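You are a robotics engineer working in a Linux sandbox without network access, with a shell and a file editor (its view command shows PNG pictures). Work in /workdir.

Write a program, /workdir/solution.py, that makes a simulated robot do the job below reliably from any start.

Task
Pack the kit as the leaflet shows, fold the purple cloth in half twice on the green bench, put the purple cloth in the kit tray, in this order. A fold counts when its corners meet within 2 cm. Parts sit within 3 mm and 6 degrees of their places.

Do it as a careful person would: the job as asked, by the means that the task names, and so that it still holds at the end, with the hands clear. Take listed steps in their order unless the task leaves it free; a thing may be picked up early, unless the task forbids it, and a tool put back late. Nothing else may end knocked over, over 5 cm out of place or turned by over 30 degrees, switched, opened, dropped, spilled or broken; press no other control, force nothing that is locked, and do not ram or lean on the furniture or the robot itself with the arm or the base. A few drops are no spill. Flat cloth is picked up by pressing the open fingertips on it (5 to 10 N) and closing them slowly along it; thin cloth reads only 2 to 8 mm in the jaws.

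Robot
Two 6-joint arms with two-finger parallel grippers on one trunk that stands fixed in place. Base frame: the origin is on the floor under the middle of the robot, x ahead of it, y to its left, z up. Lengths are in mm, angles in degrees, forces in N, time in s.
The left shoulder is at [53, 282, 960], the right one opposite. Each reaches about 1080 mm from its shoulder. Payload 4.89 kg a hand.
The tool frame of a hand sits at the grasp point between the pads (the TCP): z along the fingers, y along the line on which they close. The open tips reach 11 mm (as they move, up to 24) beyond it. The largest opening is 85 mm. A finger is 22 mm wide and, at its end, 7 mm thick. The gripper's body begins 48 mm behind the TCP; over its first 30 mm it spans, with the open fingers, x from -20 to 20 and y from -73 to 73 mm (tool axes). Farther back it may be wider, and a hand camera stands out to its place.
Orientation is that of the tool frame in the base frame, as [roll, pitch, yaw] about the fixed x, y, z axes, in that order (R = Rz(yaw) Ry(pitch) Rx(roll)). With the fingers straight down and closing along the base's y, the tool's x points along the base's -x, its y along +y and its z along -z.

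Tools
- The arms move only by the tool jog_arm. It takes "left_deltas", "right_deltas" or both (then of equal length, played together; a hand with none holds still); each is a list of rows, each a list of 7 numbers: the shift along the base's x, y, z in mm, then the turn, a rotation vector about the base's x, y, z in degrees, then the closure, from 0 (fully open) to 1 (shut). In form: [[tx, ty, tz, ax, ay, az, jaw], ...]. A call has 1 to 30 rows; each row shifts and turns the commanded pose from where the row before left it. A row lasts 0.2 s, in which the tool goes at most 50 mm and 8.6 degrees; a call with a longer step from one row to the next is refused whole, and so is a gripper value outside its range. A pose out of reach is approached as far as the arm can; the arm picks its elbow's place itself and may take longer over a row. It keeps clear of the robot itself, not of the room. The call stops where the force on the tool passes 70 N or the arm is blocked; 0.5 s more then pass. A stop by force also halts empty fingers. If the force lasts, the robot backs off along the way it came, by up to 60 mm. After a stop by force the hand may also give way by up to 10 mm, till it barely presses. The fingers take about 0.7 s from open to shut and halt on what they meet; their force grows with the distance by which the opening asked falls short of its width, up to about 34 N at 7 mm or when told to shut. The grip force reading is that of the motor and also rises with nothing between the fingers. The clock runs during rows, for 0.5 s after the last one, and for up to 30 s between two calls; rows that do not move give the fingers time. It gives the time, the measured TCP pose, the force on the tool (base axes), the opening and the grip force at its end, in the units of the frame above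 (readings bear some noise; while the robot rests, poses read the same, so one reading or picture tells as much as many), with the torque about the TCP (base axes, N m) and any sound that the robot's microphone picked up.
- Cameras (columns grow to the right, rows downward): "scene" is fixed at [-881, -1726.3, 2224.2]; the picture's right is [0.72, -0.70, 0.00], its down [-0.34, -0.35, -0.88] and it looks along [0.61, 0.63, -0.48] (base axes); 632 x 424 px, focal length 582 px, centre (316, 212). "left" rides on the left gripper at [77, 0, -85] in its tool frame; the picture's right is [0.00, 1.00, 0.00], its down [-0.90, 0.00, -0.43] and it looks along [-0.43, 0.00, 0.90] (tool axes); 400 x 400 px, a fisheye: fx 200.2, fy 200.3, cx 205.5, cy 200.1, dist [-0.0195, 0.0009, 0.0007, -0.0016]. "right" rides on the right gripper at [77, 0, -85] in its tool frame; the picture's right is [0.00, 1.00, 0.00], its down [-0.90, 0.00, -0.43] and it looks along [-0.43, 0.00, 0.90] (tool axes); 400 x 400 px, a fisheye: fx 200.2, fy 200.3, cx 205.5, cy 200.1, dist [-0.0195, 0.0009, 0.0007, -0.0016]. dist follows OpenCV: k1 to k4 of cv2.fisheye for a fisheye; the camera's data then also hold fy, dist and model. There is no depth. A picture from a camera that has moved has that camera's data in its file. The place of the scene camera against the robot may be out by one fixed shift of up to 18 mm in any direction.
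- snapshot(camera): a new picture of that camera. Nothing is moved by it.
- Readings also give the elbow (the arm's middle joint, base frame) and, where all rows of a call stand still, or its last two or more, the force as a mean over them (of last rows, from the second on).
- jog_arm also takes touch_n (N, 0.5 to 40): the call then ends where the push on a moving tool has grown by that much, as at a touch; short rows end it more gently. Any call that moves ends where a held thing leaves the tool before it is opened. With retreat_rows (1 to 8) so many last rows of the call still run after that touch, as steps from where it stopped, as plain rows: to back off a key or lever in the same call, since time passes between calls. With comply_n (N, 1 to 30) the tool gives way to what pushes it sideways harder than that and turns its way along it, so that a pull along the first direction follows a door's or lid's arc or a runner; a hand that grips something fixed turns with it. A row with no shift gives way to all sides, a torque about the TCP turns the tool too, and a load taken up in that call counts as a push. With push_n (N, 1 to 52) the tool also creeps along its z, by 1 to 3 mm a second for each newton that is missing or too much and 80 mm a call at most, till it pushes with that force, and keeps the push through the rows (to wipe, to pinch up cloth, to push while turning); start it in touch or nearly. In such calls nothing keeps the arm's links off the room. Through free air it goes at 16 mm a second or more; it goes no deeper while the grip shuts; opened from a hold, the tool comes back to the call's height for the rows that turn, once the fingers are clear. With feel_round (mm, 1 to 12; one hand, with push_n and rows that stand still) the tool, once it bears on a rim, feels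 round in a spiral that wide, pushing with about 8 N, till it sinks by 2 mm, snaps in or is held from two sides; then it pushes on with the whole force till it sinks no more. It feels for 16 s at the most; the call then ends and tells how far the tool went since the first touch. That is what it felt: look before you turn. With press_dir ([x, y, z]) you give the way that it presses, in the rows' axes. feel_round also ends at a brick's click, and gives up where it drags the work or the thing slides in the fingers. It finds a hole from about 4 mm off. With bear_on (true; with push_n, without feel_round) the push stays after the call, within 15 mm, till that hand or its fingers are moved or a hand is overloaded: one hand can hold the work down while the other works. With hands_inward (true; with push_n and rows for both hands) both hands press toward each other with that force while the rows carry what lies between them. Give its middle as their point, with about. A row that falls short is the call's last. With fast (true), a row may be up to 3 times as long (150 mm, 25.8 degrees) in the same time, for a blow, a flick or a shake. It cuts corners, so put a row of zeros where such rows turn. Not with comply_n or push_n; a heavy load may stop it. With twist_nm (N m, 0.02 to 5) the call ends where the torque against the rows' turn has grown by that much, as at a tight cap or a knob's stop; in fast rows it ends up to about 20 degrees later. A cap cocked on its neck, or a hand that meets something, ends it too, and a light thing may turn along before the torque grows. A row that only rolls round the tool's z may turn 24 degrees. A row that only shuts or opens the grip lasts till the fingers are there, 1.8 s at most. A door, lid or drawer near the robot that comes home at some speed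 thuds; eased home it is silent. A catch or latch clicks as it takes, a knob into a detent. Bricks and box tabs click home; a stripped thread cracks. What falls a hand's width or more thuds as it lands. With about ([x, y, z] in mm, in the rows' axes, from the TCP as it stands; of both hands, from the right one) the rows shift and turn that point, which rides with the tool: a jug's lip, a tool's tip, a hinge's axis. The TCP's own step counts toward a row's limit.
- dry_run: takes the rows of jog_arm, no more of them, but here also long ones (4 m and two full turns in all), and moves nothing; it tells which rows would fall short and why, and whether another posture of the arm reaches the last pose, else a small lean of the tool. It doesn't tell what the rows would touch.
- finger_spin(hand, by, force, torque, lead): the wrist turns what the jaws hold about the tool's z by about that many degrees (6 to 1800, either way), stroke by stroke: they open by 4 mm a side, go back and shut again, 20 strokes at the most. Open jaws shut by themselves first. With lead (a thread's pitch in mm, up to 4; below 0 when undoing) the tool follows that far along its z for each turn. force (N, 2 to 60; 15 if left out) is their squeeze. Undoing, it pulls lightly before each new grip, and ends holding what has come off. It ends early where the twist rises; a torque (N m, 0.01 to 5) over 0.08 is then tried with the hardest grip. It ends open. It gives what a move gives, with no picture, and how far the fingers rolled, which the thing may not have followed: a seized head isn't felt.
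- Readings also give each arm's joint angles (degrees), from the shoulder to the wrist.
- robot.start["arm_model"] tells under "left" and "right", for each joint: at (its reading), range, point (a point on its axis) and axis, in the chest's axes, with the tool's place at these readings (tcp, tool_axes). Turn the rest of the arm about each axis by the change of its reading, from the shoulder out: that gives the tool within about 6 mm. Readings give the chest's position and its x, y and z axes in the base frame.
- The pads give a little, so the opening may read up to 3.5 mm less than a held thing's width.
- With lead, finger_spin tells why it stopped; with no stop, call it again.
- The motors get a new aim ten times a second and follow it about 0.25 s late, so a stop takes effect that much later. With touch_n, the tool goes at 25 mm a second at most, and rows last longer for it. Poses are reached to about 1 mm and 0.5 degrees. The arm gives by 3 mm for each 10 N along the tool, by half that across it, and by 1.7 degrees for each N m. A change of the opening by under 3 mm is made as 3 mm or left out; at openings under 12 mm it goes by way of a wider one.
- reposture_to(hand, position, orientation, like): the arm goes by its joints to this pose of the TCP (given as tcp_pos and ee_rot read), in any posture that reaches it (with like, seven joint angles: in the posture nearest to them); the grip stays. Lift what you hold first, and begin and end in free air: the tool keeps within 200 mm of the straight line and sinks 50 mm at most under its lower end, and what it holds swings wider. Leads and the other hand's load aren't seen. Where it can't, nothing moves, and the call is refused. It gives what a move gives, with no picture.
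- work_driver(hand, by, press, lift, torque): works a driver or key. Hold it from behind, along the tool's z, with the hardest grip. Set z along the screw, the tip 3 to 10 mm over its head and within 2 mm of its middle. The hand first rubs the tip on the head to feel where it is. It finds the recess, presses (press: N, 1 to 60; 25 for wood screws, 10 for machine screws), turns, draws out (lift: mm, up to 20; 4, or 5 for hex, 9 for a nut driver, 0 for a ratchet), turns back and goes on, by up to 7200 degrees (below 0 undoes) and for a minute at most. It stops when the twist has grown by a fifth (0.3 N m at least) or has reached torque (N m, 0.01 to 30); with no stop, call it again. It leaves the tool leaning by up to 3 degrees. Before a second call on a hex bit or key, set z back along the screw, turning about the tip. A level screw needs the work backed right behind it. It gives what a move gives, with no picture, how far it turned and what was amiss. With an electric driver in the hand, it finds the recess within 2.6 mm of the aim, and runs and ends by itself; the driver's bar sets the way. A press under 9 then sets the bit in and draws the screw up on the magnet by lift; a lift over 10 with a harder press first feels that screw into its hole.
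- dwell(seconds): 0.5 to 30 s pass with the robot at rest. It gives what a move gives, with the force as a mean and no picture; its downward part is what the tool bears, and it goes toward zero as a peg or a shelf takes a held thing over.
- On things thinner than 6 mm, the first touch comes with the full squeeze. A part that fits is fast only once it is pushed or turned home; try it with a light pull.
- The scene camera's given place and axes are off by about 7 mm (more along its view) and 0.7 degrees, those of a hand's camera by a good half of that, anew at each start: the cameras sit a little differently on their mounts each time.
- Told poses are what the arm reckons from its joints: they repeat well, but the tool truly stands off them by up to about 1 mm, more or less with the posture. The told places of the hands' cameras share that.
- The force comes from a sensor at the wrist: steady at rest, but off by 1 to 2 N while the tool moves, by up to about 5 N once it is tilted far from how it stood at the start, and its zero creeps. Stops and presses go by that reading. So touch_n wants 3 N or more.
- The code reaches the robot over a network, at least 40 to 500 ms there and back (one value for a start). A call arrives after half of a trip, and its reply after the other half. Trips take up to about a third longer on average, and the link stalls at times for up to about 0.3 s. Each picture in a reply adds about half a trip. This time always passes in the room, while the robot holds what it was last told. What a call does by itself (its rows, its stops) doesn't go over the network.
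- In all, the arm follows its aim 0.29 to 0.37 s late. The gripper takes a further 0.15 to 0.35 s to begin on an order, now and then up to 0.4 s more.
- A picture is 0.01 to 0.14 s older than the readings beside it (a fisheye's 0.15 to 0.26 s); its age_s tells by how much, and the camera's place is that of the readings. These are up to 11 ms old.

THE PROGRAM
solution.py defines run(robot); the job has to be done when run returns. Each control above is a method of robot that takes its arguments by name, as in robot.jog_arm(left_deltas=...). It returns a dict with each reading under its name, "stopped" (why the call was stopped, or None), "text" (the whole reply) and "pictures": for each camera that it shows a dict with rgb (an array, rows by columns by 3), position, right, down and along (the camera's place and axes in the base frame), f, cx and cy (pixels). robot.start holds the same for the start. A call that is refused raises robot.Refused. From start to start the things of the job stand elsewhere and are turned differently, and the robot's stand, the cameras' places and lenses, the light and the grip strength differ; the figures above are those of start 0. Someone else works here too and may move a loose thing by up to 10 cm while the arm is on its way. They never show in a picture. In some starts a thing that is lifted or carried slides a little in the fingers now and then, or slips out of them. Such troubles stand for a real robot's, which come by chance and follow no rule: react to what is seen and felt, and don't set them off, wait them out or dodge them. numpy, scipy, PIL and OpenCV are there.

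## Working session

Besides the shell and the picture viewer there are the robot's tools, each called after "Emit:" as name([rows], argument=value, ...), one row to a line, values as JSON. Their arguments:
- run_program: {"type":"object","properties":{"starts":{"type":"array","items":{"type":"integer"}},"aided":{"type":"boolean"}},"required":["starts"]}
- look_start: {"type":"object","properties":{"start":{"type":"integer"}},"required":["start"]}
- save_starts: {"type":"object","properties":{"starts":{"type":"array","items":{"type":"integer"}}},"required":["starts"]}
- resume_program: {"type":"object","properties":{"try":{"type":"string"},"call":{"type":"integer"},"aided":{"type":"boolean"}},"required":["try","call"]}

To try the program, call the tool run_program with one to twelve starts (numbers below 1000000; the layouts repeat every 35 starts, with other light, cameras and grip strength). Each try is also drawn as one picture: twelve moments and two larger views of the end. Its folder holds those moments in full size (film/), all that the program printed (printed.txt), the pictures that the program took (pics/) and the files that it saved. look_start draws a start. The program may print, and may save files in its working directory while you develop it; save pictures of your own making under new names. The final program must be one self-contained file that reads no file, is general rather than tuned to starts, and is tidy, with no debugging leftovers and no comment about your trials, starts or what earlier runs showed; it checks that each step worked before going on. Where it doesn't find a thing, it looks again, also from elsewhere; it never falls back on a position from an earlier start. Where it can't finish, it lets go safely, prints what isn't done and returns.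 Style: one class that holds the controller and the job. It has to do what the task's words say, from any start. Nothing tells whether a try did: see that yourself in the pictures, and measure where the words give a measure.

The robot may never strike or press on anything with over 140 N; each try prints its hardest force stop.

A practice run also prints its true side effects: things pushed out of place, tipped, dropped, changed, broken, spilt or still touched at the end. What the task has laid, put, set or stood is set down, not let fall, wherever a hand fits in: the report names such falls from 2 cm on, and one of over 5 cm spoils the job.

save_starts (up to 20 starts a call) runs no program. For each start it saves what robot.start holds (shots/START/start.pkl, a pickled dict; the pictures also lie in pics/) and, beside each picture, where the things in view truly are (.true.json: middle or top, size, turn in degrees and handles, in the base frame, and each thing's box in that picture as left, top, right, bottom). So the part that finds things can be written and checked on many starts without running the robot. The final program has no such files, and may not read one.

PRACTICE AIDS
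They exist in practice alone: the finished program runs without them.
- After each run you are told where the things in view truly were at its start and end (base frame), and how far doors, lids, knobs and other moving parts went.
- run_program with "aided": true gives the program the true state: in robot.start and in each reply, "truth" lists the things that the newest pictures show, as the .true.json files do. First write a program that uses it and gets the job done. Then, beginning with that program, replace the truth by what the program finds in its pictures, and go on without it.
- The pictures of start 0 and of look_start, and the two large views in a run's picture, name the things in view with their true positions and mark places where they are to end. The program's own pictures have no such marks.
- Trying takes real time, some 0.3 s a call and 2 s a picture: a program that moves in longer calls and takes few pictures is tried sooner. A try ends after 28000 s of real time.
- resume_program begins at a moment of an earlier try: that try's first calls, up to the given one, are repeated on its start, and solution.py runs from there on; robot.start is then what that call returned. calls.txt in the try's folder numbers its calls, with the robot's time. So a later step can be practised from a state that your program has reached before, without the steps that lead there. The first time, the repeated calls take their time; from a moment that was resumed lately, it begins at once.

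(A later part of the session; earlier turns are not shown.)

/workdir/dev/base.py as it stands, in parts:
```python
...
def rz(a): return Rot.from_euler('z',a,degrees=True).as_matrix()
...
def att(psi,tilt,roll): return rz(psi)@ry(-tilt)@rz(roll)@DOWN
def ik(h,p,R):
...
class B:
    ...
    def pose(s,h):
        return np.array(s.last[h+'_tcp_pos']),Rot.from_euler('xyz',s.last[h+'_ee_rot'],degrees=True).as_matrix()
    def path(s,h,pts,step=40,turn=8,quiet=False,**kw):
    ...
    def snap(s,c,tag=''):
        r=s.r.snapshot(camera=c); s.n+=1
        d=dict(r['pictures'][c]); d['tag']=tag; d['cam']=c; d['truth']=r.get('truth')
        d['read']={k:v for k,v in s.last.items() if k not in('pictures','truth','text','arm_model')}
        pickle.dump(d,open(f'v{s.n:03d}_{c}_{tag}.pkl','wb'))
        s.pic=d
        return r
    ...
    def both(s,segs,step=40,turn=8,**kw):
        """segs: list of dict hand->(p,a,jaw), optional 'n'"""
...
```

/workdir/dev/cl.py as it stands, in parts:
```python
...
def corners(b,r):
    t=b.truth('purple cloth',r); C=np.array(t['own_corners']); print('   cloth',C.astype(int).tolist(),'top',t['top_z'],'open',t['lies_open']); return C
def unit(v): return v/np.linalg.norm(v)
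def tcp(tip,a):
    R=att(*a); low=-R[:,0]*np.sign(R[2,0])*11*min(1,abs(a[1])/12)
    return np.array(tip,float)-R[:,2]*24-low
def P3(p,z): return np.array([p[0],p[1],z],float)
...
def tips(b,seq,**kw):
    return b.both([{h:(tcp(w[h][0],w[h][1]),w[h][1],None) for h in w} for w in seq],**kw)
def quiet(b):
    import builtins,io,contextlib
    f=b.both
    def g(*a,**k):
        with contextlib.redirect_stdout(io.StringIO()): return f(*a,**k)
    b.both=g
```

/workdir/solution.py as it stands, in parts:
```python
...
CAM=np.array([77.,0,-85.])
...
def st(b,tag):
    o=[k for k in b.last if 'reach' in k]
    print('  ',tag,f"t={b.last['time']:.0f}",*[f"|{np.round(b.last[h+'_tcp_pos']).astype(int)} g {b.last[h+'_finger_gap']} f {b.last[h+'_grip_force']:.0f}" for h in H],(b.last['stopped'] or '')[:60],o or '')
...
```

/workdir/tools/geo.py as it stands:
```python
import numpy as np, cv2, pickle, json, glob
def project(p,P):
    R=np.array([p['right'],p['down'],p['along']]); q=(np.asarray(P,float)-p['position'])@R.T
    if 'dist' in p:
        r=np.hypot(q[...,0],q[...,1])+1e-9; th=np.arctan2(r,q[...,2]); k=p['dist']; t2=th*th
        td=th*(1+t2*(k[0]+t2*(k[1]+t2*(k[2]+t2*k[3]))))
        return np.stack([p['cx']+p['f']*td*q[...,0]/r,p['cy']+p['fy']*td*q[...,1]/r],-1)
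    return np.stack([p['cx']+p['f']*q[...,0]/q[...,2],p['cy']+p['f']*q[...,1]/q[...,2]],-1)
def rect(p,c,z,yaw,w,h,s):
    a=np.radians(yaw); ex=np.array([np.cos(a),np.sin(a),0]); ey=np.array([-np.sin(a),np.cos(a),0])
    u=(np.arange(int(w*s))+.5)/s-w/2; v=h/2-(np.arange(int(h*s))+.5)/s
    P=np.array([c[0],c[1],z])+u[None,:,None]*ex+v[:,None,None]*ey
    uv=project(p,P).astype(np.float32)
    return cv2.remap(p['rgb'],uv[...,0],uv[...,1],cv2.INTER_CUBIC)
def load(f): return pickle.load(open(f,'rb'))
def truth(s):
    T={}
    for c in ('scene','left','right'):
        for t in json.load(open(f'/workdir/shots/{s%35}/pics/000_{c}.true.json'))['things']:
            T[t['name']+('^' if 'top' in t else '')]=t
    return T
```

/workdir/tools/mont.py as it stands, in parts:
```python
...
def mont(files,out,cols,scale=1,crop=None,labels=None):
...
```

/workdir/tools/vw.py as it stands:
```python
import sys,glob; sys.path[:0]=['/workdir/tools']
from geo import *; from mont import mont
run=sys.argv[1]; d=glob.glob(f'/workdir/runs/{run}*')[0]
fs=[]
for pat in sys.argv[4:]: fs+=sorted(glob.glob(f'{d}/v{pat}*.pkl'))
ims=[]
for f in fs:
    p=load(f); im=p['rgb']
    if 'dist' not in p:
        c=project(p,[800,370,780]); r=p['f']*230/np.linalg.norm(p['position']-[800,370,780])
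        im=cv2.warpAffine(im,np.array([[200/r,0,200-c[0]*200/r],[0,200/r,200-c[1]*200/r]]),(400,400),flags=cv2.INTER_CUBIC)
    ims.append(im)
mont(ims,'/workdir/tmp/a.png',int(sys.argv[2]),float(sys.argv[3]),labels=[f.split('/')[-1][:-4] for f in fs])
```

View /workdir/tmp/a.png

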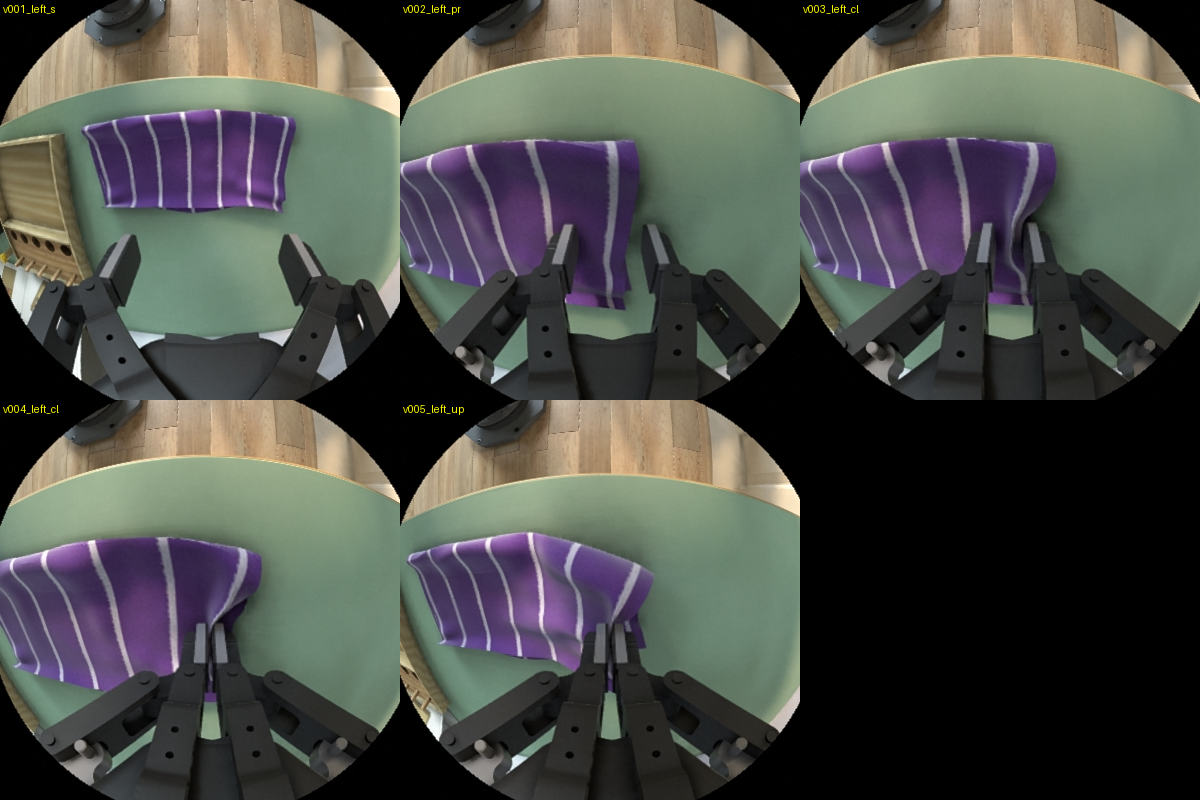

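```bash
cd /workdir; cat > dev/pn.py <<'E'
def rd(b,hs,tag):
    print(f"   {tag} t{b.last['time']:.0f}",*[f"|z {b.last[h+'_tcp_pos'][2]:.1f} g {b.last[h+'_finger_gap']} gf {b.last[h+'_grip_force']:.0f} Fz {b.last[h+'_contact_force'][2]}" for h in hs],(b.last['stopped'] or '')[:50],[k for k in b.last if 'reach' in k] or '')
def pin(b,pts,A,g,f,n=6,z=750,pics=False):
    hs=list(pts)
    b.both([{h:(tcp(P3(pts[h],790),A[h]),A[h],1-g/85) for h in hs},{h:(tcp(P3(pts[h],z),A[h]),A[h],None) for h in hs}])
    b.last=b.r.jog_arm(**{h+'_deltas':[[0,0,0,0,0,0,1-g/85]]*10 for h in hs},push_n=f,press_dir=[0,0,-1]); rd(b,hs,'pressed')
    if pics: b.snap(hs[0],'pr')
    b.last=b.r.jog_arm(**{h+'_deltas':[[0,0,0,0,0,0,1-(g-g*(k+1)/n)/85] for k in range(n)] for h in hs},push_n=f,press_dir=[0,0,-1]); rd(b,hs,'closed')
    if pics: b.snap(hs[0],'cl')
    for h in hs: b.jaw[h]=1
    b.last=b.r.jog_arm(**{h+'_deltas':[[0,0,1,0,0,0,1]]*3+[[0,0,0,0,0,0,1]]*2 for h in hs}); rd(b,hs,'eased')
E
cat > dev/c8.py <<'E'
def run(robot):
    b=B(robot); quiet(b); h='left'; A=np.zeros(3)
    C=corners(b,b.snap('left','s'))[:,:2]
    p=C.mean(0)+[-50,0]
    pin(b,{h:p},{h:A},44,9,pics=True)
    tips(b,[{h:(P3(p,800),A)}],step=15); corners(b,b.snap(h,'u1'))
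    tips(b,[{h:(P3(p,885),A)}],step=15); corners(b,b.snap(h,'u2')); b.snap('scene'); rd(b,[h],'up')
    tips(b,[{h:(P3(p+[0,-20],845),A)},{h:(P3(p+[0,40],825),A)},{h:(P3(p+[0,110],770),A)},{h:(P3(p+[0,125],750),A)}],step=15); corners(b,b.snap(h,'laid'))
    b.both([{h:(None,None,1-30/85),'n':3}]); q=b.pose(h)[0]
    b.both([{h:(q+[0,15,10],None,None)},{h:(q+[0,20,50],None,None)}],step=15)
    b.both([{h:(P3(p+[40,50],880),None,0)}]); corners(b,b.snap(h,'f2'))
E
cat dev/base.py dev/cl.py dev/pn.py dev/c8.py > solution.py
```

```text
(no output)
```

Emit:
resume_program(try="011_start15", call=12, aided=true)

```text
start 15: the program ran to its end; ended at 69 s after 18 calls; force stops 0; side effects: none; picture: runs/014_start15/film.png
truly, at the start (base frame, mm): kit tray middle [786.0, 93.0, 769.0], turned -96.0 degrees; short black spool middle [821.0, -85.0, 766.0], turned -88.0 degrees; short red spool middle [838.0, -143.0, 766.0], turned -128.0 degrees; short teal spool middle [864.0, -218.0, 766.0], turned -126.0 degrees; short purple spool middle [752.0, -92.0, 766.0], turned 22.0 degrees; short white spool middle [763.0, -200.0, 766.0], turned -75.0 degrees; yellow bead tube middle [888.0, -75.0, 768.0], turned -151.0 degrees; pink bead tube middle [704.0, -178.0, 768.0], turned 28.0 degrees; blue bead tube middle [669.0, -292.0, 768.0], turned 60.0 degrees; orange bead tube middle [683.0, -82.0, 768.0], turned 161.0 degrees; green bead tube middle [795.0, -254.0, 768.0], turned 145.0 degrees; purple cloth middle [808.0, 392.0, 741.0], its own corners [[674.0, 534.0, 741.0], [666.0, 274.0, 741.0], [929.0, 259.0, 741.0], [938.0, 517.0, 741.0]], 100% lying open; green bench top [875.0, 310.0, 740.0], turned -90.0 degrees; kit tray top [727.0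, 99.0, 745.0], turned -96.0 degrees; class kit leaflet middle [1053.0, -50.0, 873.0], turned -90.0 degrees
truly, at the end (base frame, mm): kit tray middle [786.0, 93.0, 769.0], turned -96.0 degrees; short black spool middle [821.0, -85.0, 766.0], turned -88.0 degrees; short red spool middle [838.0, -143.0, 766.0], turned -128.0 degrees; short teal spool middle [864.0, -218.0, 766.0], turned -126.0 degrees; short purple spool middle [752.0, -92.0, 766.0], turned 22.0 degrees; short white spool middle [763.0, -200.0, 766.0], turned -75.0 degrees; yellow bead tube middle [888.0, -75.0, 768.0], turned -151.0 degrees; pink bead tube middle [704.0, -178.0, 768.0], turned 28.0 degrees; blue bead tube middle [669.0, -292.0, 768.0], turned 60.0 degrees; orange bead tube middle [683.0, -82.0, 768.0], turned 161.0 degrees; green bead tube middle [795.0, -254.0, 768.0], turned 145.0 degrees; purple cloth middle [713.0, 482.0, 747.0], its own corners [[793.0, 443.0, 746.0], [766.0, 420.0, 756.0], [771.0, 420.0, 744.0], [765.0, 419.0, 742.0]], 26% lying open; green bench top [875.0, 310.0, 740.0], turned -90.0 degrees; kit tray top [727.0, 99.0, 745.0], turned -96.0 degrees
   cloth [[775, 525, 750], [762, 272, 755], [769, 271, 741], [760, 529, 741]] top 757.0 open 0.51
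   pressed t42 |z 763.2 g 44.8 gf 0 Fz 8.7  
   closed t50 |z 766.0 g 4.9 gf 6 Fz 9.0  
   eased t53 |z 766.4 g 3.8 gf 3 Fz 3.5  
   cloth [[791, 466, 752], [762, 325, 754], [770, 324, 741], [779, 473, 741]] top 816.0 open 0.34
   cloth [[766, 432, 781], [757, 377, 781], [764, 400, 774], [767, 401, 769]] top 902.0 open 0.1
   up t58 |z 909.4 g 2.4 gf 31 Fz 0.7  
   cloth [[793, 443, 746], [766, 421, 757], [771, 420, 744], [765, 419, 743]] top 770.0 open 0.25
   cloth [[793, 443, 746], [766, 420, 756], [771, 420, 744], [765, 419, 742]] top 763.0 open 0.26
```

```bash
cd /workdir; python tools/vw.py 014_start15 4 .8 '00[2-9]'
```

```text
(no output)
```

View /workdir/tmp/a.png

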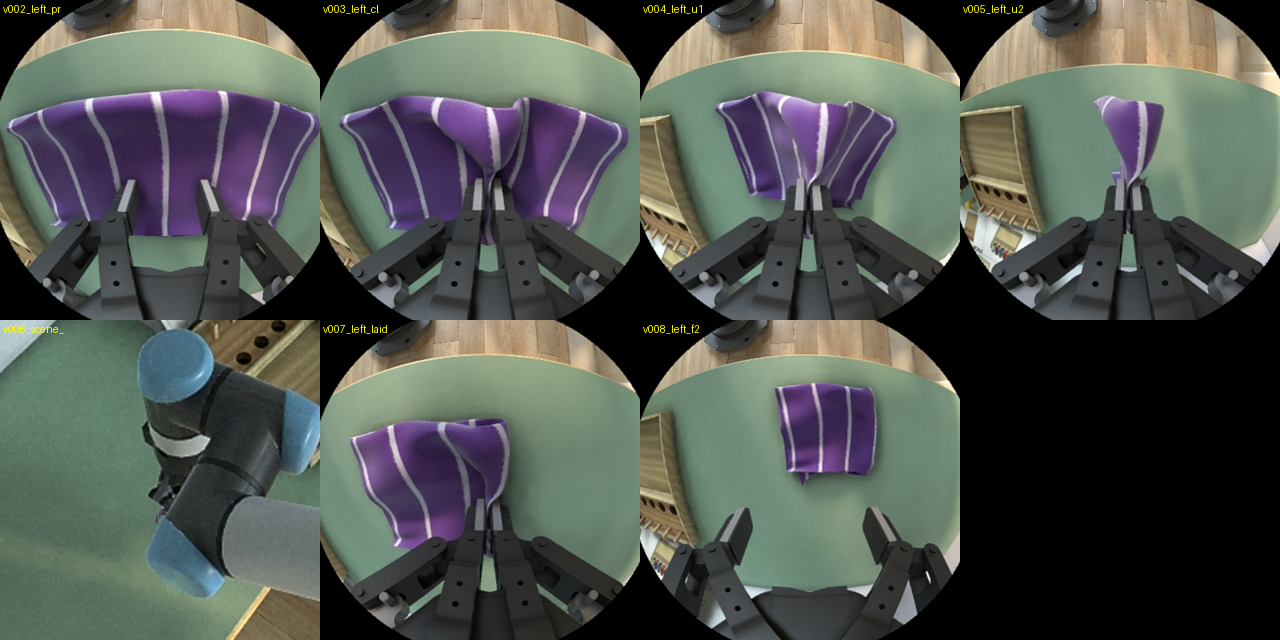

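```bash
cd /workdir; cat > tmp/r1.py <<'E'
import sys; sys.path[:0]=['tools','dev']
from geo import *; from base import *
exec(open('dev/cl.py').read())
def need(p,psi):
    for t in range(8,56,2):
        a=np.array([psi,t,-180.]); ok=True
        for z in (740,890):
            d,j7,az=ik('right',tcp(P3(p,z),a),att(*a))
            ok&=d<810 and abs(j7)<170
        if ok: return t
    return 99
for s in range(35):
    T=truth(s); C=np.array(T['purple cloth']['own_corners'])[:,:2]; tr=T['kit tray']; ex=T['green bench^']['top'][0]-283
    c=C.mean(0); d=unit(C[0]+C[3]-C[1]-C[2]); psi=np.degrees(np.arctan2(d[1],d[0]))
    K=np.array(tr['centre'][:2])+np.array([[145,112],[145,-112],[-145,112],[-145,-112]])@rz(tr['yaw'])[:2,:2].T
    K=K[np.argsort(-K[:,1])[:2]]
    r=[need(c-d*85,psi)]
    for oh in (0,40):
        c2=np.array([ex+130-oh,K[:,1].max()+140]); r.append(need(c2-[0,85],90))
    print(s,'c',c.round(),'psi',round(psi),'edge',ex,'wall',K.round().astype(int).tolist(),r,'sides',np.linalg.norm(C-np.roll(C,1,0),axis=1).round())
E
python tmp/r1.py
```

```text
0 c [800. 394.] psi 81 edge 592.0 wall [[881, 268], [658, 249]] [42, 32, 24] sides [265. 261. 264. 257.]
1 c [838. 410.] psi 97 edge 642.0 wall [[952, 249], [728, 245]] [99, 42, 30] sides [265. 260. 264. 259.]
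2 c [841. 420.] psi 83 edge 592.0 wall [[891, 256], [667, 256]] [99, 30, 20] sides [265. 260. 264. 259.]
3 c [826. 394.] psi 107 edge 592.0 wall [[673, 256], [897, 248]] [99, 30, 20] sides [264. 260. 264. 259.]
4 c [790. 446.] psi 96 edge 592.0 wall [[671, 273], [895, 273]] [99, 34, 24] sides [265. 261. 264. 258.]
5 c [774. 451.] psi 89 edge 592.0 wall [[876, 269], [652, 261]] [99, 32, 24] sides [264. 260. 263. 259.]
6 c [844. 367.] psi 95 edge 642.0 wall [[939, 206], [715, 202]] [99, 32, 20] sides [265. 259. 262. 260.]
7 c [862. 358.] psi 75 edge 642.0 wall [[925, 200], [701, 185]] [46, 30, 20] sides [264. 260. 264. 259.]
8 c [844. 372.] psi 72 edge 592.0 wall [[672, 208], [896, 204]] [42, 20, 10] sides [265. 260. 264. 260.]
9 c [818. 415.] psi 98 edge 592.0 wall [[872, 248], [648, 244]] [99, 28, 18] sides [264. 260. 264. 259.]
10 c [818. 368.] psi 85 edge 592.0 wall [[687, 189], [910, 177]] [46, 16, 8] sides [264. 260. 263. 260.]
11 c [859. 344.] psi 92 edge 642.0 wall [[942, 212], [719, 200]] [99, 32, 22] sides [265. 260. 264. 258.]
12 c [841. 368.] psi 94 edge 642.0 wall [[728, 261], [952, 253]] [99, 44, 32] sides [264. 259. 264. 258.]
13 c [784. 415.] psi 72 edge 592.0 wall [[890, 261], [666, 253]] [36, 30, 22] sides [265. 260. 264. 258.]
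14 c [776. 336.] psi 93 edge 592.0 wall [[687, 206], [907, 167]] [32, 18, 10] sides [265. 260. 264. 260.]
15 c [802. 396.] psi 88 edge 592.0 wall [[690, 249], [913, 225]] [99, 28, 20] sides [265. 260. 263. 258.]
16 c [770. 364.] psi 83 edge 592.0 wall [[667, 208], [890, 196]] [28, 20, 10] sides [264. 260. 263. 257.]
17 c [811. 404.] psi 79 edge 592.0 wall [[674, 268], [898, 268]] [46, 32, 24] sides [265. 260. 263. 258.]
18 c [866. 369.] psi 81 edge 642.0 wall [[724, 221], [948, 213]] [99, 34, 24] sides [264. 259. 263. 258.]
19 c [815. 474.] psi 72 edge 592.0 wall [[903, 300], [679, 296]] [99, 40, 30] sides [264. 260. 263. 260.]
20 c [842. 390.] psi 79 edge 642.0 wall [[716, 217], [940, 213]] [99, 34, 24] sides [265. 260. 263. 259.]
21 c [782. 375.] psi 97 edge 592.0 wall [[670, 208], [894, 193]] [99, 20, 10] sides [264. 260. 264. 259.]
22 c [808. 343.] psi 89 edge 592.0 wall [[682, 191], [906, 183]] [40, 16, 8] sides [265. 260. 263. 259.]
23 c [796. 320.] psi 93 edge 642.0 wall [[926, 198], [702, 198]] [36, 30, 20] sides [265. 259. 263. 257.]
24 c [786. 405.] psi 111 edge 592.0 wall [[673, 260], [897, 256]] [99, 30, 22] sides [264. 260. 263. 258.]
25 c [800. 376.] psi 91 edge 642.0 wall [[714, 188], [938, 180]] [50, 28, 18] sides [265. 261. 264. 259.]
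26 c [850. 347.] psi 86 edge 592.0 wall [[683, 219], [907, 215]] [99, 22, 14] sides [265. 261. 263. 260.]
27 c [780. 468.] psi 86 edge 592.0 wall [[892, 285], [668, 281]] [99, 36, 26] sides [265. 259. 263. 259.]
28 c [858. 381.] psi 83 edge 642.0 wall [[921, 193], [698, 181]] [99, 28, 18] sides [265. 260. 264. 260.]
29 c [793. 413.] psi 93 edge 592.0 wall [[663, 260], [887, 252]] [99, 30, 22] sides [265. 259. 263. 260.]
30 c [789. 367.] psi 89 edge 592.0 wall [[687, 213], [911, 198]] [40, 20, 12] sides [264. 260. 262. 257.]
31 c [809. 403.] psi 90 edge 642.0 wall [[716, 218], [939, 199]] [99, 34, 24] sides [265. 260. 264. 259.]
32 c [841. 424.] psi 89 edge 592.0 wall [[892, 236], [668, 236]] [99, 24, 16] sides [264. 260. 264. 258.]
33 c [835. 377.] psi 92 edge 642.0 wall [[727, 218], [951, 203]] [99, 34, 24] sides [265. 260. 264. 259.]
34 c [818. 394.] psi 90 edge 592.0 wall [[668, 267], [892, 267]] [99, 32, 22] sides [264. 260. 263. 259.]
```

```bash
cd /workdir; cat > dev/m.py <<'E'
import numpy as np, pickle, time
from scipy.spatial.transform import Rotation as Rot
DOWN=np.diag([-1.,1.,-1.]); CAM=np.array([77.,0,-85.]); H=('left','right')
def rz(a): return Rot.from_euler('z',a,degrees=True).as_matrix()
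def ry(a): return Rot.from_euler('y',a,degrees=True).as_matrix()
def about(v,a): return Rot.from_rotvec(np.asarray(v,float)*a,degrees=True).as_matrix()
def att(psi,tilt,roll): return rz(psi)@ry(-tilt)@rz(roll)@DOWN
def unit(v): return v/np.linalg.norm(v)
def P3(p,z): return np.array([p[0],p[1],z],float)
def ang(d): return np.degrees(np.arctan2(d[1],d[0]))
def ik(h,p,R):
    sg=1 if h=='left' else -1
    z=R[:,2]; W=np.array(p,float)-241.8*z-np.array([60,420*sg,960])
    az=np.arctan2(W[1],W[0])+sg*np.arcsin(133.7/np.hypot(W[0],W[1]))
    e=np.array([np.cos(az),np.sin(az),0]); n=np.array([-e[1],e[0],0])
    a=np.cross(z,n); a/=np.linalg.norm(a)
    W1=W-100*a
    return np.hypot(W1@e,W1[2]),-np.degrees(np.arctan2(R[:,1]@a,-R[:,0]@a))*sg,np.degrees(az)
def tcp(tip,R):
    low=-R[:,0]*np.clip(R[2,0]/.2,-1,1)*11
    return np.array(tip,float)-R[:,2]*24-low
class B:
    def __init__(s,robot):
        s.r=robot; s.last=robot.start; s.n=0
        s.jaw={h:(0. if robot.start[h+'_finger_gap']>80 else 1. if robot.start[h+'_grip_force']>10 else 1-robot.start[h+'_finger_gap']/85) for h in H}
    def pose(s,h):
        return np.array(s.last[h+'_tcp_pos']),Rot.from_euler('xyz',s.last[h+'_ee_rot'],degrees=True).as_matrix()
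    def move(s,segs,step=40,turn=8,**kw):
        hs=[h for h in H if any(h in g for g in segs)]; st={h:[*s.pose(h),s.jaw[h]] for h in hs}; rows={h:[] for h in hs}
        for seg in segs:
            n=seg.get('n',1); goal={}
            for h in hs:
                p0,R0,j0=st[h]; p,R,g=seg.get(h,(None,None,None))
                p=p0 if p is None else np.array(p,float); R=R0 if R is None else R; j=j0 if g is None else 1-g/85
                w=Rot.from_matrix(R@R0.T).as_rotvec(degrees=True)
                n=int(max(n,np.ceil(np.linalg.norm(p-p0)/step),np.ceil(np.linalg.norm(w)/turn))); goal[h]=(p,R,j,w)
            for h in hs:
                p0,R0,j0=st[h]; p,R,j,w=goal[h]
                rows[h]+=[[*map(float,(p-p0)/n),*map(float,w/n),float(j0+(j-j0)*(k+1)/n)] for k in range(n)]; st[h]=[p,R,j]
        for i in range(0,len(rows[hs[0]]),30):
            s.last=s.r.jog_arm(**{h+'_deltas':rows[h][i:i+30] for h in hs},**kw)
            o=[k for k in s.last if 'reach' in k]
            if o: print('REACH',o)
            if s.last['stopped']: print('STOP',s.last['stopped'][:90])
            if s.last['stopped'] or o: break
        for h in hs: s.jaw[h]=st[h][2]
    def tips(s,seq,**kw): s.move([{h:(tcp(*w[h]),w[h][1],None) for h in w} for w in seq],**kw)
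    def snap(s,c,tag=''):
        r=s.r.snapshot(camera=c); s.n+=1
        d=dict(r['pictures'][c]); d['tag']=tag; d['cam']=c; d['truth']=r.get('truth')
        d['read']={k:v for k,v in s.last.items() if k not in('pictures','truth','text','arm_model')}
        pickle.dump(d,open(f'v{s.n:03d}_{c}_{tag}.pkl','wb')); s.pic=d
        return r
    def truth(s,name,r=None,key='centre'):
        for t in (r or s.r.start)['truth']:
            if t['name']==name and key in t: return t
    def cloth(s,c,tag):
        t=s.truth('purple cloth',s.snap(c,tag))
        if t is None: print('no cloth'); return
        C=np.array(t['own_corners']); print('  ',tag,C.astype(int).tolist(),'top',t['top_z'],'open',t['lies_open']); return C
    def rd(b,hs,tag):
        print(f"   {tag} t{b.last['time']:.0f}",*[f"|z {b.last[h+'_tcp_pos'][2]:.1f} g {b.last[h+'_finger_gap']} gf {b.last[h+'_grip_force']:.0f} Fz {b.last[h+'_contact_force'][2]}" for h in hs])
    def press(b,pts,A,g,f,z=750):
        b.move([{h:(tcp(P3(pts[h],z+45),A[h]),A[h],g) for h in pts},{h:(tcp(P3(pts[h],z),A[h]),A[h],None) for h in pts}])
        b.move([{**{h:(None,None,None) for h in pts},'n':10}],push_n=f,press_dir=[0,0,-1]); b.rd(pts,'pressed')
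    def pinch(b,pts,A,g,f,n=6,z=750):
        b.press(pts,A,g,f,z)
        b.move([{**{h:(None,None,0) for h in pts},'n':n}],push_n=f,press_dir=[0,0,-1]); b.rd(pts,'closed')
        b.move([{**{h:(b.pose(h)[0]+[0,0,4],None,None) for h in pts},'n':3},{'n':2}]); b.rd(pts,'eased')
E
cat > dev/c9.py <<'E'
def drag(b,oh=30):
    h='left'; C=np.array(b.truth('purple cloth')['own_corners'])[:,:2]; tr=b.truth('kit tray'); ex=b.truth('green bench',key='top')['top'][0]-283
    K=np.array(tr['centre'][:2])+np.array([[145,112],[145,-112],[-145,112],[-145,-112]])@rz(tr['yaw'])[:2,:2].T
    c=C.mean(0); yaw=ang(C[0]+C[3]-C[1]-C[2])-90; c2=np.array([ex+130-oh,K[:,1].max()+142])
    p=c+rz(yaw)[:2,:2]@[-60,0]; q=c2+[-60,0]
    b.press({h:p},{h:att(yaw,0,0)},80,7)
    z=b.pose(h)[0][2]
    b.move([{h:(P3(q,z),att(0,0,0),None)}],step=12,turn=3,push_n=7,press_dir=[0,0,-1]); b.rd([h],'dragged')
    b.move([{h:(P3(q,800),None,None)},{h:(P3(c2+[20,0],900),None,85)}]); print('   goal',c2)
    return b.cloth(h,'drag'),ex
def fold1(b,C,ex,g=40):
    C=C[:,:2]; c=C.mean(0); d=unit(C[0]+C[3]-C[1]-C[2]); psi=ang(d); n=np.array([d[1],-d[0]])
    pts={'left':c+d*85,'right':c-d*85}
    t=next(t for t in range(12,50,2) if ik('right',tcp(P3(pts['right'],740),att(psi,t,-180)),att(psi,t,-180))[0]<805); print('   lean',t)
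    A={'left':att(psi-180,8,0),'right':att(psi,t,-180)}
    b.move([{'right':([620,-150,1000],att(0,0,-60),None),'left':([700,480,920],att(-45,0,0),None)},{'right':([620,50,960],att(60,t,-160),None)},{'right':(tcp(P3(pts['right'],880),A['right']),A['right'],None),'left':(tcp(P3(pts['left'],880),A['left']),A['left'],None)}])
    b.pinch(pts,A,g,8)
    b.tips([{h:(P3(pts[h],800),A[h]) for h in H}],step=15); b.rd(H,'lift')
    o=ex+150-c[0]
    def w(dx,z,l): return {h:(P3(pts[h]+n*(o+dx),z),about(P3(d,0),-l)@A[h]) for h in H}
    b.tips([w(-20,885,10),w(0,885,20)],step=15); b.rd(H,'up'); b.cloth('left','hang')
    b.tips([w(0,850,20),w(-55,828,20),w(-115,772,20),w(-128,750,20)],step=15); b.cloth('left','laid')
    b.move([{**{h:(None,None,30) for h in H},'n':3}])
    b.move([{h:(b.pose(h)[0]+P3(-n*15,10),None,None) for h in H},{h:(b.pose(h)[0]+P3(-n*20,60),None,None) for h in H}],step=15)
    b.move([{'left':(P3([ex+110,c[1]],890),att(0,0,0),85),'right':([600,-50,950],att(60,20,-180),None)}])
    return b.cloth('left','f1')
def fold2(b,C,g=40):
    h='left'; C=C[:,:2]; d=unit(C[0]+C[3]-C[1]-C[2]); n=np.array([d[1],-d[0]]); A=att(ang(n),0,0)
    p=C.mean(0)-n*50
    b.pinch({h:p},{h:A},g,9)
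    b.tips([{h:(P3(p,885),A)}],step=15); b.rd([h],'up'); b.cloth(h,'hang2')
    p=p+n*40
    b.tips([{h:(P3(p+d*x,z),A)} for x,z in ((-10,885),(-20,848),(40,826),(110,770),(125,750))],step=15)
    b.move([{h:(None,None,30),'n':3}]); q=b.pose(h)[0]
    b.move([{h:(q+P3(d*15,10),None,None)},{h:(q+P3(d*20,50),None,None)}],step=15)
    b.move([{h:(P3(p+d*70+n*30,880),None,85)}]); return b.cloth(h,'f2')
def carry(b,C,g=40):
    h='left'; C=C[:,:2]; k=C.mean(0); A=b.pose(h)[1]; d=A[:2,1]; n=np.array([d[1],-d[0]])
    t=b.truth('kit tray'); c=np.array(t['centre'][:2])+rz(t['yaw'])[:2,:2]@[0,-59]; yaw=(t['yaw']+180)%180-90
    p=k-n*55+d*95
    b.pinch({h:p},{h:A},g,9,z=760)
    b.tips([{h:(P3(p-d*30,800),A)},{h:(P3(p-d*70,925),A)}],step=15); b.rd([h],'up'); b.cloth(h,'hang3')
    A=att(yaw,0,0); d=A[:2,1]; n=np.array([d[1],-d[0]]); p=c+n*8-d*90
    b.tips([{h:(P3(p+d*x,z),A)} for x,z in ((20,925),(0,853),(55,831),(115,777),(130,757))],step=15); b.cloth(h,'laid3')
    b.move([{h:(None,None,30),'n':3}]); q=b.pose(h)[0]
    b.move([{h:(q+P3(d*15,10),None,None)},{h:(q+P3(d*20,50),None,None)}],step=15)
    b.move([{h:(P3(c+n*30,880),None,85)}]); return b.cloth(h,'f3')
def run(robot):
    b=B(robot)
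    C,ex=drag(b); C=fold1(b,C,ex); C=fold2(b,C); carry(b,C)
E
cat dev/m.py dev/c9.py > solution.py
```

```text
(no output)
```

Emit:
run_program(starts=[15,12,24], aided=true)

```text
start 15: the program ran to its end; ended at 112 s after 43 calls; force stops 0; side effects: none; picture: runs/015_start15/film.png
truly, at the start (base frame, mm): kit tray middle [786.0, 93.0, 769.0], turned -96.0 degrees; short black spool middle [821.0, -85.0, 766.0], turned -88.0 degrees; short red spool middle [838.0, -143.0, 766.0], turned -128.0 degrees; short teal spool middle [864.0, -218.0, 766.0], turned -126.0 degrees; short purple spool middle [752.0, -92.0, 766.0], turned 22.0 degrees; short white spool middle [763.0, -200.0, 766.0], turned -75.0 degrees; yellow bead tube middle [888.0, -75.0, 768.0], turned -151.0 degrees; pink bead tube middle [704.0, -178.0, 768.0], turned 28.0 degrees; blue bead tube middle [669.0, -292.0, 768.0], turned 60.0 degrees; orange bead tube middle [683.0, -82.0, 768.0], turned 161.0 degrees; green bead tube middle [795.0, -254.0, 768.0], turned 145.0 degrees; purple cloth middle [808.0, 392.0, 741.0], its own corners [[674.0, 534.0, 741.0], [666.0, 274.0, 741.0], [929.0, 259.0, 741.0], [938.0, 517.0, 741.0]], 100% lying open; green bench top [875.0, 310.0, 740.0], turned -90.0 degrees; kit tray top [727.0, 99.0, 745.0], turned -96.0 degrees; class kit leaflet middle [1053.0, -50.0, 873.0], turned -90.0 degrees
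truly, at the end (base frame, mm): kit tray middle [786.0, 93.0, 769.0], turned -96.0 degrees; short black spool middle [821.0, -85.0, 766.0], turned -88.0 degrees; short red spool middle [838.0, -143.0, 766.0], turned -128.0 degrees; short teal spool middle [864.0, -218.0, 766.0], turned -126.0 degrees; short purple spool middle [752.0, -92.0, 766.0], turned 22.0 degrees; short white spool middle [763.0, -200.0, 766.0], turned -75.0 degrees; yellow bead tube middle [888.0, -75.0, 768.0], turned -151.0 degrees; pink bead tube middle [704.0, -178.0, 768.0], turned 28.0 degrees; blue bead tube middle [669.0, -292.0, 768.0], turned 60.0 degrees; orange bead tube middle [683.0, -82.0, 768.0], turned 161.0 degrees; green bead tube middle [795.0, -254.0, 768.0], turned 145.0 degrees; purple cloth middle [754.0, 88.0, 756.0], its own corners [[652.0, 44.0, 746.0], [737.0, 38.0, 746.0], [776.0, -13.0, 758.0], [749.0, 57.0, 745.0]], 28% lying open; green bench top [875.0, 310.0, 740.0], turned -90.0 degrees; kit tray top [727.0, 99.0, 745.0], turned -96.0 degrees; class kit leaflet middle [1053.0, -50.0, 873.0], turned -90.0 degrees
   pressed t6 |z 760.6 g 79.1 gf 0 Fz 0.9
   dragged t9 |z 754.3 g 80.1 gf 2 Fz 6.9
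   goal [692.         390.91286271]
   drag [[606, 529, 741], [604, 269, 741], [868, 260, 741], [871, 518, 741]] top 744.0 open 1.0
   lean 30
   pressed t22 |z 764.6 g 40.2 gf 1 Fz 8.9 |z 764.8 g 39.9 gf 1 Fz 7.4
   closed t30 |z 766.3 g 3.8 gf 5 Fz 6.5 |z 766.1 g 1.8 gf 30 Fz 8.6
   eased t32 |z 766.7 g 1.8 gf 30 Fz 1.0 |z 766.2 g 1.8 gf 31 Fz 2.3
   lift t34 |z 825.2 g 1.8 gf 31 Fz 0.6 |z 823.9 g 1.8 gf 31 Fz -1.2
   up t37 |z 908.3 g 1.8 gf 31 Fz 0.6 |z 910.5 g 1.8 gf 31 Fz -1.8
   hang [[725, 534, 796], [740, 303, 762], [755, 252, 789], [750, 503, 761]] top 897.0 open 0.21
   laid [[654, 544, 741], [691, 315, 741], [720, 253, 741], [738, 512, 741]] top 761.0 open 0.56
   f1 [[640, 546, 741], [690, 318, 740], [722, 256, 741], [733, 515, 741]] top 765.0 open 0.56
   pressed t54 |z 763.9 g 40.2 gf 1 Fz 10.4
   closed t58 |z 765.7 g 1.8 gf 31 Fz 9.9
   eased t60 |z 766.1 g 1.8 gf 31 Fz 1.7
   up t63 |z 909.5 g 1.8 gf 31 Fz 0.4
   hang2 [[597, 439, 718], [650, 372, 741], [698, 414, 747], [697, 456, 782]] top 899.0 open 0.17
   f2 [[578, 413, 716], [668, 397, 740], [769, 405, 741], [747, 459, 741]] top 775.0 open 0.38
   pressed t79 |z 768.8 g 40.2 gf 0 Fz 1.9
   closed t89 |z 766.8 g 6.3 gf 5 Fz 8.3
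   eased t91 |z 767.5 g 2.1 gf 32 Fz 2.3
   up t94 |z 949.1 g 2.1 gf 31 Fz 0.9
   hang3 [[571, 435, 809], [655, 439, 801], [726, 376, 810], [671, 475, 797]] top 948.0 open 0.18
   laid3 [[653, 47, 746], [738, 40, 745], [772, -11, 761], [749, 57, 745]] top 789.0 open 0.26
   f3 [[652, 44, 746], [737, 38, 746], [776, -13, 758], [749, 57, 745]] top 788.0 open 0.28

start 12: the program ran to its end; ended at 112 s after 43 calls; force stops 0; side effects: none; picture: runs/015_start12/film.png
truly, at the start (base frame, mm): kit tray middle [835.0, 112.0, 769.0], turned -92.0 degrees; short black spool middle [750.0, -233.0, 766.0], turned 18.0 degrees; short red spool middle [928.0, -169.0, 766.0], turned -122.0 degrees; short teal spool middle [708.0, -45.0, 766.0], turned 86.0 degrees; short purple spool middle [872.0, -255.0, 766.0], turned -27.0 degrees; short white spool middle [798.0, -87.0, 766.0], turned -110.0 degrees; yellow bead tube middle [697.0, -111.0, 768.0], turned -39.0 degrees; pink bead tube middle [820.0, -145.0, 768.0], turned -135.0 degrees; blue bead tube middle [691.0, -239.0, 768.0], turned 149.0 degrees; orange bead tube middle [956.0, -106.0, 768.0], turned -80.0 degrees; green bead tube middle [748.0, -137.0, 768.0], turned 0.0 degrees; purple cloth middle [848.0, 364.0, 741.0], its own corners [[701.0, 492.0, 741.0], [717.0, 233.0, 741.0], [981.0, 244.0, 741.0], [965.0, 502.0, 741.0]], 100% lying open; green bench top [925.0, 310.0, 740.0], turned -90.0 degrees; kit tray top [776.0, 114.0, 745.0], turned -92.0 degrees
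truly, at the end (base frame, mm): kit tray middle [835.0, 112.0, 769.0], turned -92.0 degrees; short black spool middle [750.0, -233.0, 766.0], turned 18.0 degrees; short red spool middle [928.0, -169.0, 766.0], turned -122.0 degrees; short teal spool middle [708.0, -45.0, 766.0], turned 86.0 degrees; short purple spool middle [872.0, -255.0, 766.0], turned -27.0 degrees; short white spool middle [798.0, -87.0, 766.0], turned -110.0 degrees; yellow bead tube middle [697.0, -111.0, 768.0], turned -39.0 degrees; pink bead tube middle [820.0, -145.0, 768.0], turned -135.0 degrees; blue bead tube middle [691.0, -239.0, 768.0], turned 149.0 degrees; orange bead tube middle [956.0, -106.0, 768.0], turned -80.0 degrees; green bead tube middle [748.0, -137.0, 768.0], turned 0.0 degrees; purple cloth middle [756.0, 89.0, 762.0], its own corners [[685.0, 147.0, 741.0], [770.0, 108.0, 746.0], [840.0, 71.0, 746.0], [816.0, 81.0, 746.0]], 27% lying open; green bench top [925.0, 310.0, 740.0], turned -90.0 degrees; kit tray top [776.0, 114.0, 745.0], turned -92.0 degrees; class kit leaflet middle [1103.0, -38.0, 873.0], turned -90.0 degrees
   pressed t6 |z 753.9 g 80.4 gf 3 Fz 7.7
   dragged t9 |z 754.0 g 80.0 gf 2 Fz 6.5
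   goal [742.         402.82041355]
   drag [[629, 534, 710], [638, 276, 704], [875, 270, 741], [874, 529, 741]] top 743.0 open 0.99
   lean 40
   pressed t21 |z 764.7 g 40.0 gf 1 Fz 8.4 |z 763.9 g 40.4 gf 1 Fz 8.4
   closed t30 |z 767.2 g 2.8 gf 42 Fz 8.3 |z 764.8 g 1.6 gf 40 Fz 6.8
   eased t31 |z 768.2 g 2.4 gf 40 Fz 2.7 |z 765.0 g 1.6 gf 40 Fz 3.4
   lift t33 |z 823.8 g 1.6 gf 36 Fz -0.1 |z 824.2 g 1.6 gf 40 Fz 0.2
   up t36 |z 908.8 g 1.6 gf 36 Fz 0.3 |z 909.1 g 1.6 gf 40 Fz 0.9
   hang [[767, 538, 769], [779, 290, 750], [799, 290, 781], [808, 525, 806]] top 900.0 open 0.15
   laid [[767, 549, 741], [800, 291, 744], [771, 287, 741], [734, 533, 742]] top 768.0 open 0.48
   f1 [[767, 550, 741], [799, 291, 745], [770, 287, 741], [733, 534, 742]] top 771.0 open 0.52
   pressed t52 |z 763.9 g 40.8 gf 1 Fz 9.3
   closed t60 |z 765.9 g 7.6 gf 7 Fz 8.6
   eased t62 |z 766.3 g 7.2 gf 6 Fz 2.2
   up t64 |z 908.4 g 2.4 gf 39 Fz -0.5
   hang2 [[777, 421, 757], [771, 416, 759], [773, 411, 780], [755, 436, 781]] top 906.0 open 0.11
   f2 [[821, 433, 741], [819, 431, 742], [816, 446, 747], [800, 459, 741]] top 771.0 open 0.28
   pressed t82 |z 764.5 g 40.0 gf 1 Fz 9.6
   closed t90 |z 766.7 g 8.8 gf 16 Fz 9.6
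   eased t92 |z 767.4 g 8.4 gf 14 Fz 3.1
   up t96 |z 946.6 g 8.0 gf 12 Fz 0.1
   hang3 [[770, 449, 746], [746, 440, 741], [807, 459, 842], [783, 500, 793]] top 939.0 open 0.14
   laid3 [[685, 147, 741], [770, 108, 746], [840, 73, 746], [816, 82, 746]] top 797.0 open 0.26
   f3 [[685, 147, 741], [770, 108, 746], [840, 71, 746], [816, 81, 746]] top 797.0 open 0.27

start 24: the program ran to its end; ended at 109 s after 43 calls; force stops 0; side effects: none; picture: runs/015_start24/film.png
truly, at the start (base frame, mm): kit tray middle [782.0, 113.0, 769.0], turned -91.0 degrees; short black spool middle [760.0, -217.0, 766.0], turned 50.0 degrees; short red spool middle [899.0, -223.0, 766.0], turned -30.0 degrees; short teal spool middle [866.0, -53.0, 766.0], turned -95.0 degrees; short purple spool middle [820.0, -243.0, 766.0], turned 166.0 degrees; short white spool middle [658.0, -46.0, 766.0], turned -44.0 degrees; yellow bead tube middle [775.0, -115.0, 768.0], turned -23.0 degrees; pink bead tube middle [676.0, -141.0, 768.0], turned 113.0 degrees; blue bead tube middle [845.0, -139.0, 768.0], turned 167.0 degrees; orange bead tube middle [690.0, -222.0, 768.0], turned -56.0 degrees; green bead tube middle [681.0, -292.0, 768.0], turned 74.0 degrees; purple cloth middle [793.0, 403.0, 741.0], its own corners [[615.0, 482.0, 741.0], [708.0, 239.0, 741.0], [955.0, 329.0, 741.0], [864.0, 570.0, 741.0]], 100% lying open; green bench top [875.0, 310.0, 740.0], turned -90.0 degrees; kit tray top [723.0, 114.0, 745.0], turned -91.0 degrees
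truly, at the end (base frame, mm): kit tray middle [782.0, 113.0, 769.0], turned -91.0 degrees; short black spool middle [760.0, -217.0, 766.0], turned 50.0 degrees; short red spool middle [899.0, -223.0, 766.0], turned -30.0 degrees; short teal spool middle [866.0, -53.0, 766.0], turned -95.0 degrees; short purple spool middle [820.0, -243.0, 766.0], turned 166.0 degrees; short white spool middle [658.0, -46.0, 766.0], turned -44.0 degrees; yellow bead tube middle [775.0, -115.0, 768.0], turned -23.0 degrees; pink bead tube middle [676.0, -141.0, 768.0], turned 113.0 degrees; blue bead tube middle [845.0, -139.0, 768.0], turned 167.0 degrees; orange bead tube middle [690.0, -222.0, 768.0], turned -56.0 degrees; green bead tube middle [681.0, -292.0, 768.0], turned 74.0 degrees; purple cloth middle [729.0, 130.0, 755.0], its own corners [[761.0, 57.0, 746.0], [801.0, 70.0, 749.0], [773.0, 62.0, 746.0], [748.0, 58.0, 746.0]], 23% lying open; green bench top [875.0, 310.0, 740.0], turned -90.0 degrees; kit tray top [723.0, 114.0, 745.0], turned -91.0 degrees; class kit leaflet middle [1047.0, -68.0, 873.0], turned -92.0 degrees
   pressed t5 |z 755.7 g 79.0 gf 0 Fz 1.0
   dragged t8 |z 754.1 g 80.2 gf 2 Fz 6.7
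   goal [692.         401.93258532]
   drag [[576, 531, 712], [582, 271, 716], [832, 273, 741], [826, 531, 741]] top 743.0 open 1.0
   lean 24
   pressed t21 |z 764.6 g 40.3 gf 0 Fz 7.2 |z 765.5 g 40.3 gf 1 Fz 8.4
   closed t29 |z 766.1 g 1.5 gf 24 Fz 8.2 |z 767.2 g 6.5 gf 3 Fz 7.8
   eased t30 |z 766.4 g 1.5 gf 24 Fz -0.4 |z 767.5 g 6.1 gf 2 Fz 3.5
   lift t32 |z 824.8 g 1.5 gf 24 Fz -1.2 |z 824.3 g 1.5 gf 24 Fz -1.2
   up t34 |z 909.4 g 1.5 gf 24 Fz 0.2 |z 909.5 g 1.5 gf 24 Fz -0.3
   hang [[721, 532, 762], [747, 297, 743], [750, 263, 793], [734, 516, 772]] top 896.0 open 0.13
   laid [[725, 540, 741], [752, 293, 746], [714, 263, 741], [723, 521, 741]] top 760.0 open 0.52
   f1 [[727, 540, 741], [753, 293, 746], [715, 263, 741], [724, 521, 741]] top 759.0 open 0.53
   pressed t50 |z 763.9 g 40.7 gf 1 Fz 8.8
   closed t58 |z 765.6 g 6.8 gf 3 Fz 9.5
   eased t60 |z 766.4 g 1.9 gf 24 Fz 0.9
   up t63 |z 909.6 g 1.9 gf 24 Fz -0.4
   hang2 [[709, 412, 756], [728, 403, 770], [702, 391, 760], [708, 421, 784]] top 904.0 open 0.1
   f2 [[747, 407, 741], [774, 414, 744], [746, 403, 741], [754, 444, 741]] top 771.0 open 0.29
   pressed t82 |z 765.1 g 40.3 gf 1 Fz 6.4
   closed t89 |z 766.9 g 7.2 gf 6 Fz 9.3
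   eased t90 |z 768.0 g 6.1 gf 3 Fz 2.9
   up t94 |z 948.7 g 3.4 gf 24 Fz -0.3
   hang3 [[735, 427, 822], [765, 430, 835], [737, 417, 832], [717, 451, 806]] top 955.0 open 0.13
   laid3 [[760, 57, 746], [799, 70, 748], [770, 60, 746], [748, 57, 746]] top 791.0 open 0.22
   f3 [[761, 57, 746], [801, 70, 749], [773, 62, 746], [748, 58, 746]] top 788.0 open 0.23
```

```bash
cd /workdir; cat > tools/vw2.py <<'E'
import sys,glob; sys.path[:0]=['/workdir/tools']
from geo import *; from mont import mont
# vw2.py RUNPREFIX scale tags...
ims=[];labs=[];n=0
for d in sorted(glob.glob(f'/workdir/runs/{sys.argv[1]}*')):
    row=[]
    for tag in sys.argv[3:]:
        fs=sorted(glob.glob(f'{d}/v*_{tag}.pkl'))
        ims.append(load(fs[-1])['rgb'][20:330] if fs else np.zeros((310,400,3),np.uint8)); labs.append(d.split('/')[-1]+' '+tag)
mont(ims,'/workdir/tmp/a.png',len(sys.argv[3:]),float(sys.argv[2]),labels=labs)
E
python tools/vw2.py 015 .7 drag hang laid f1 f2 f3
```

```text
(no output)
```

View /workdir/tmp/a.png

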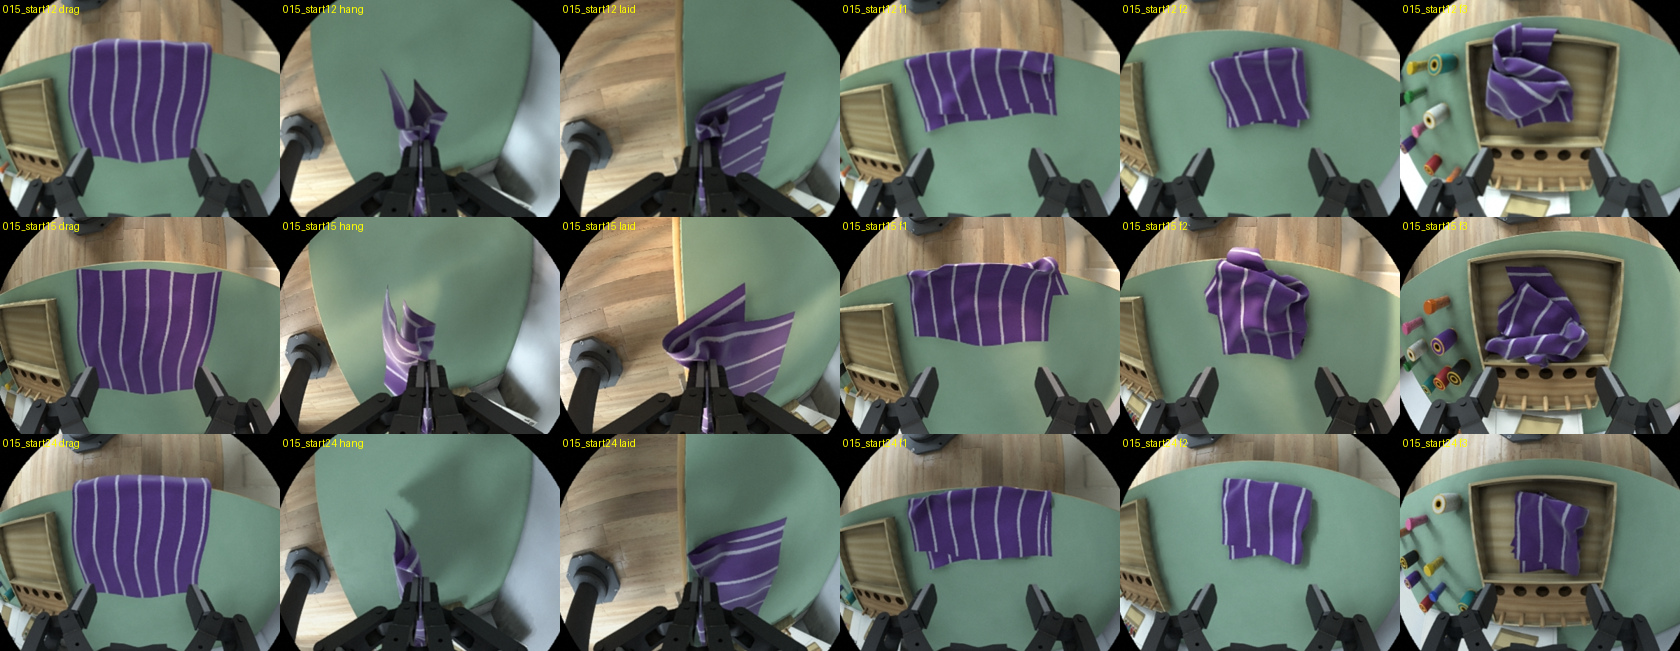

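```bash
cd /workdir; python - <<'E'
import sys,glob; sys.path[:0]=['tools']
from geo import *; from mont import mont
g=lambda r,t: load(glob.glob(f'runs/{r}/v*_{t}.pkl')[-1])
ims=[]
p=g('015_start15','drag'); ims.append(rect(p,[737,394],741,-90,320,320,1.6))
p=g('015_start24','f1'); ims.append(rect(p,[680,394],743,-90,320,320,1.6))
p=g('015_start12','f1'); ims.append(rect(p,[730,410],743,-90,320,320,1.6))
for r,t in (('015_start15','laid'),('015_start15','hang'),('015_start12','laid')):
    ims.append(cv2.resize(g(r,t)['rgb'][90:260,120:340],(512,396),interpolation=cv2.INTER_CUBIC))
mont(ims,'tmp/a.png',3)
E
```

```text
(no output)
```

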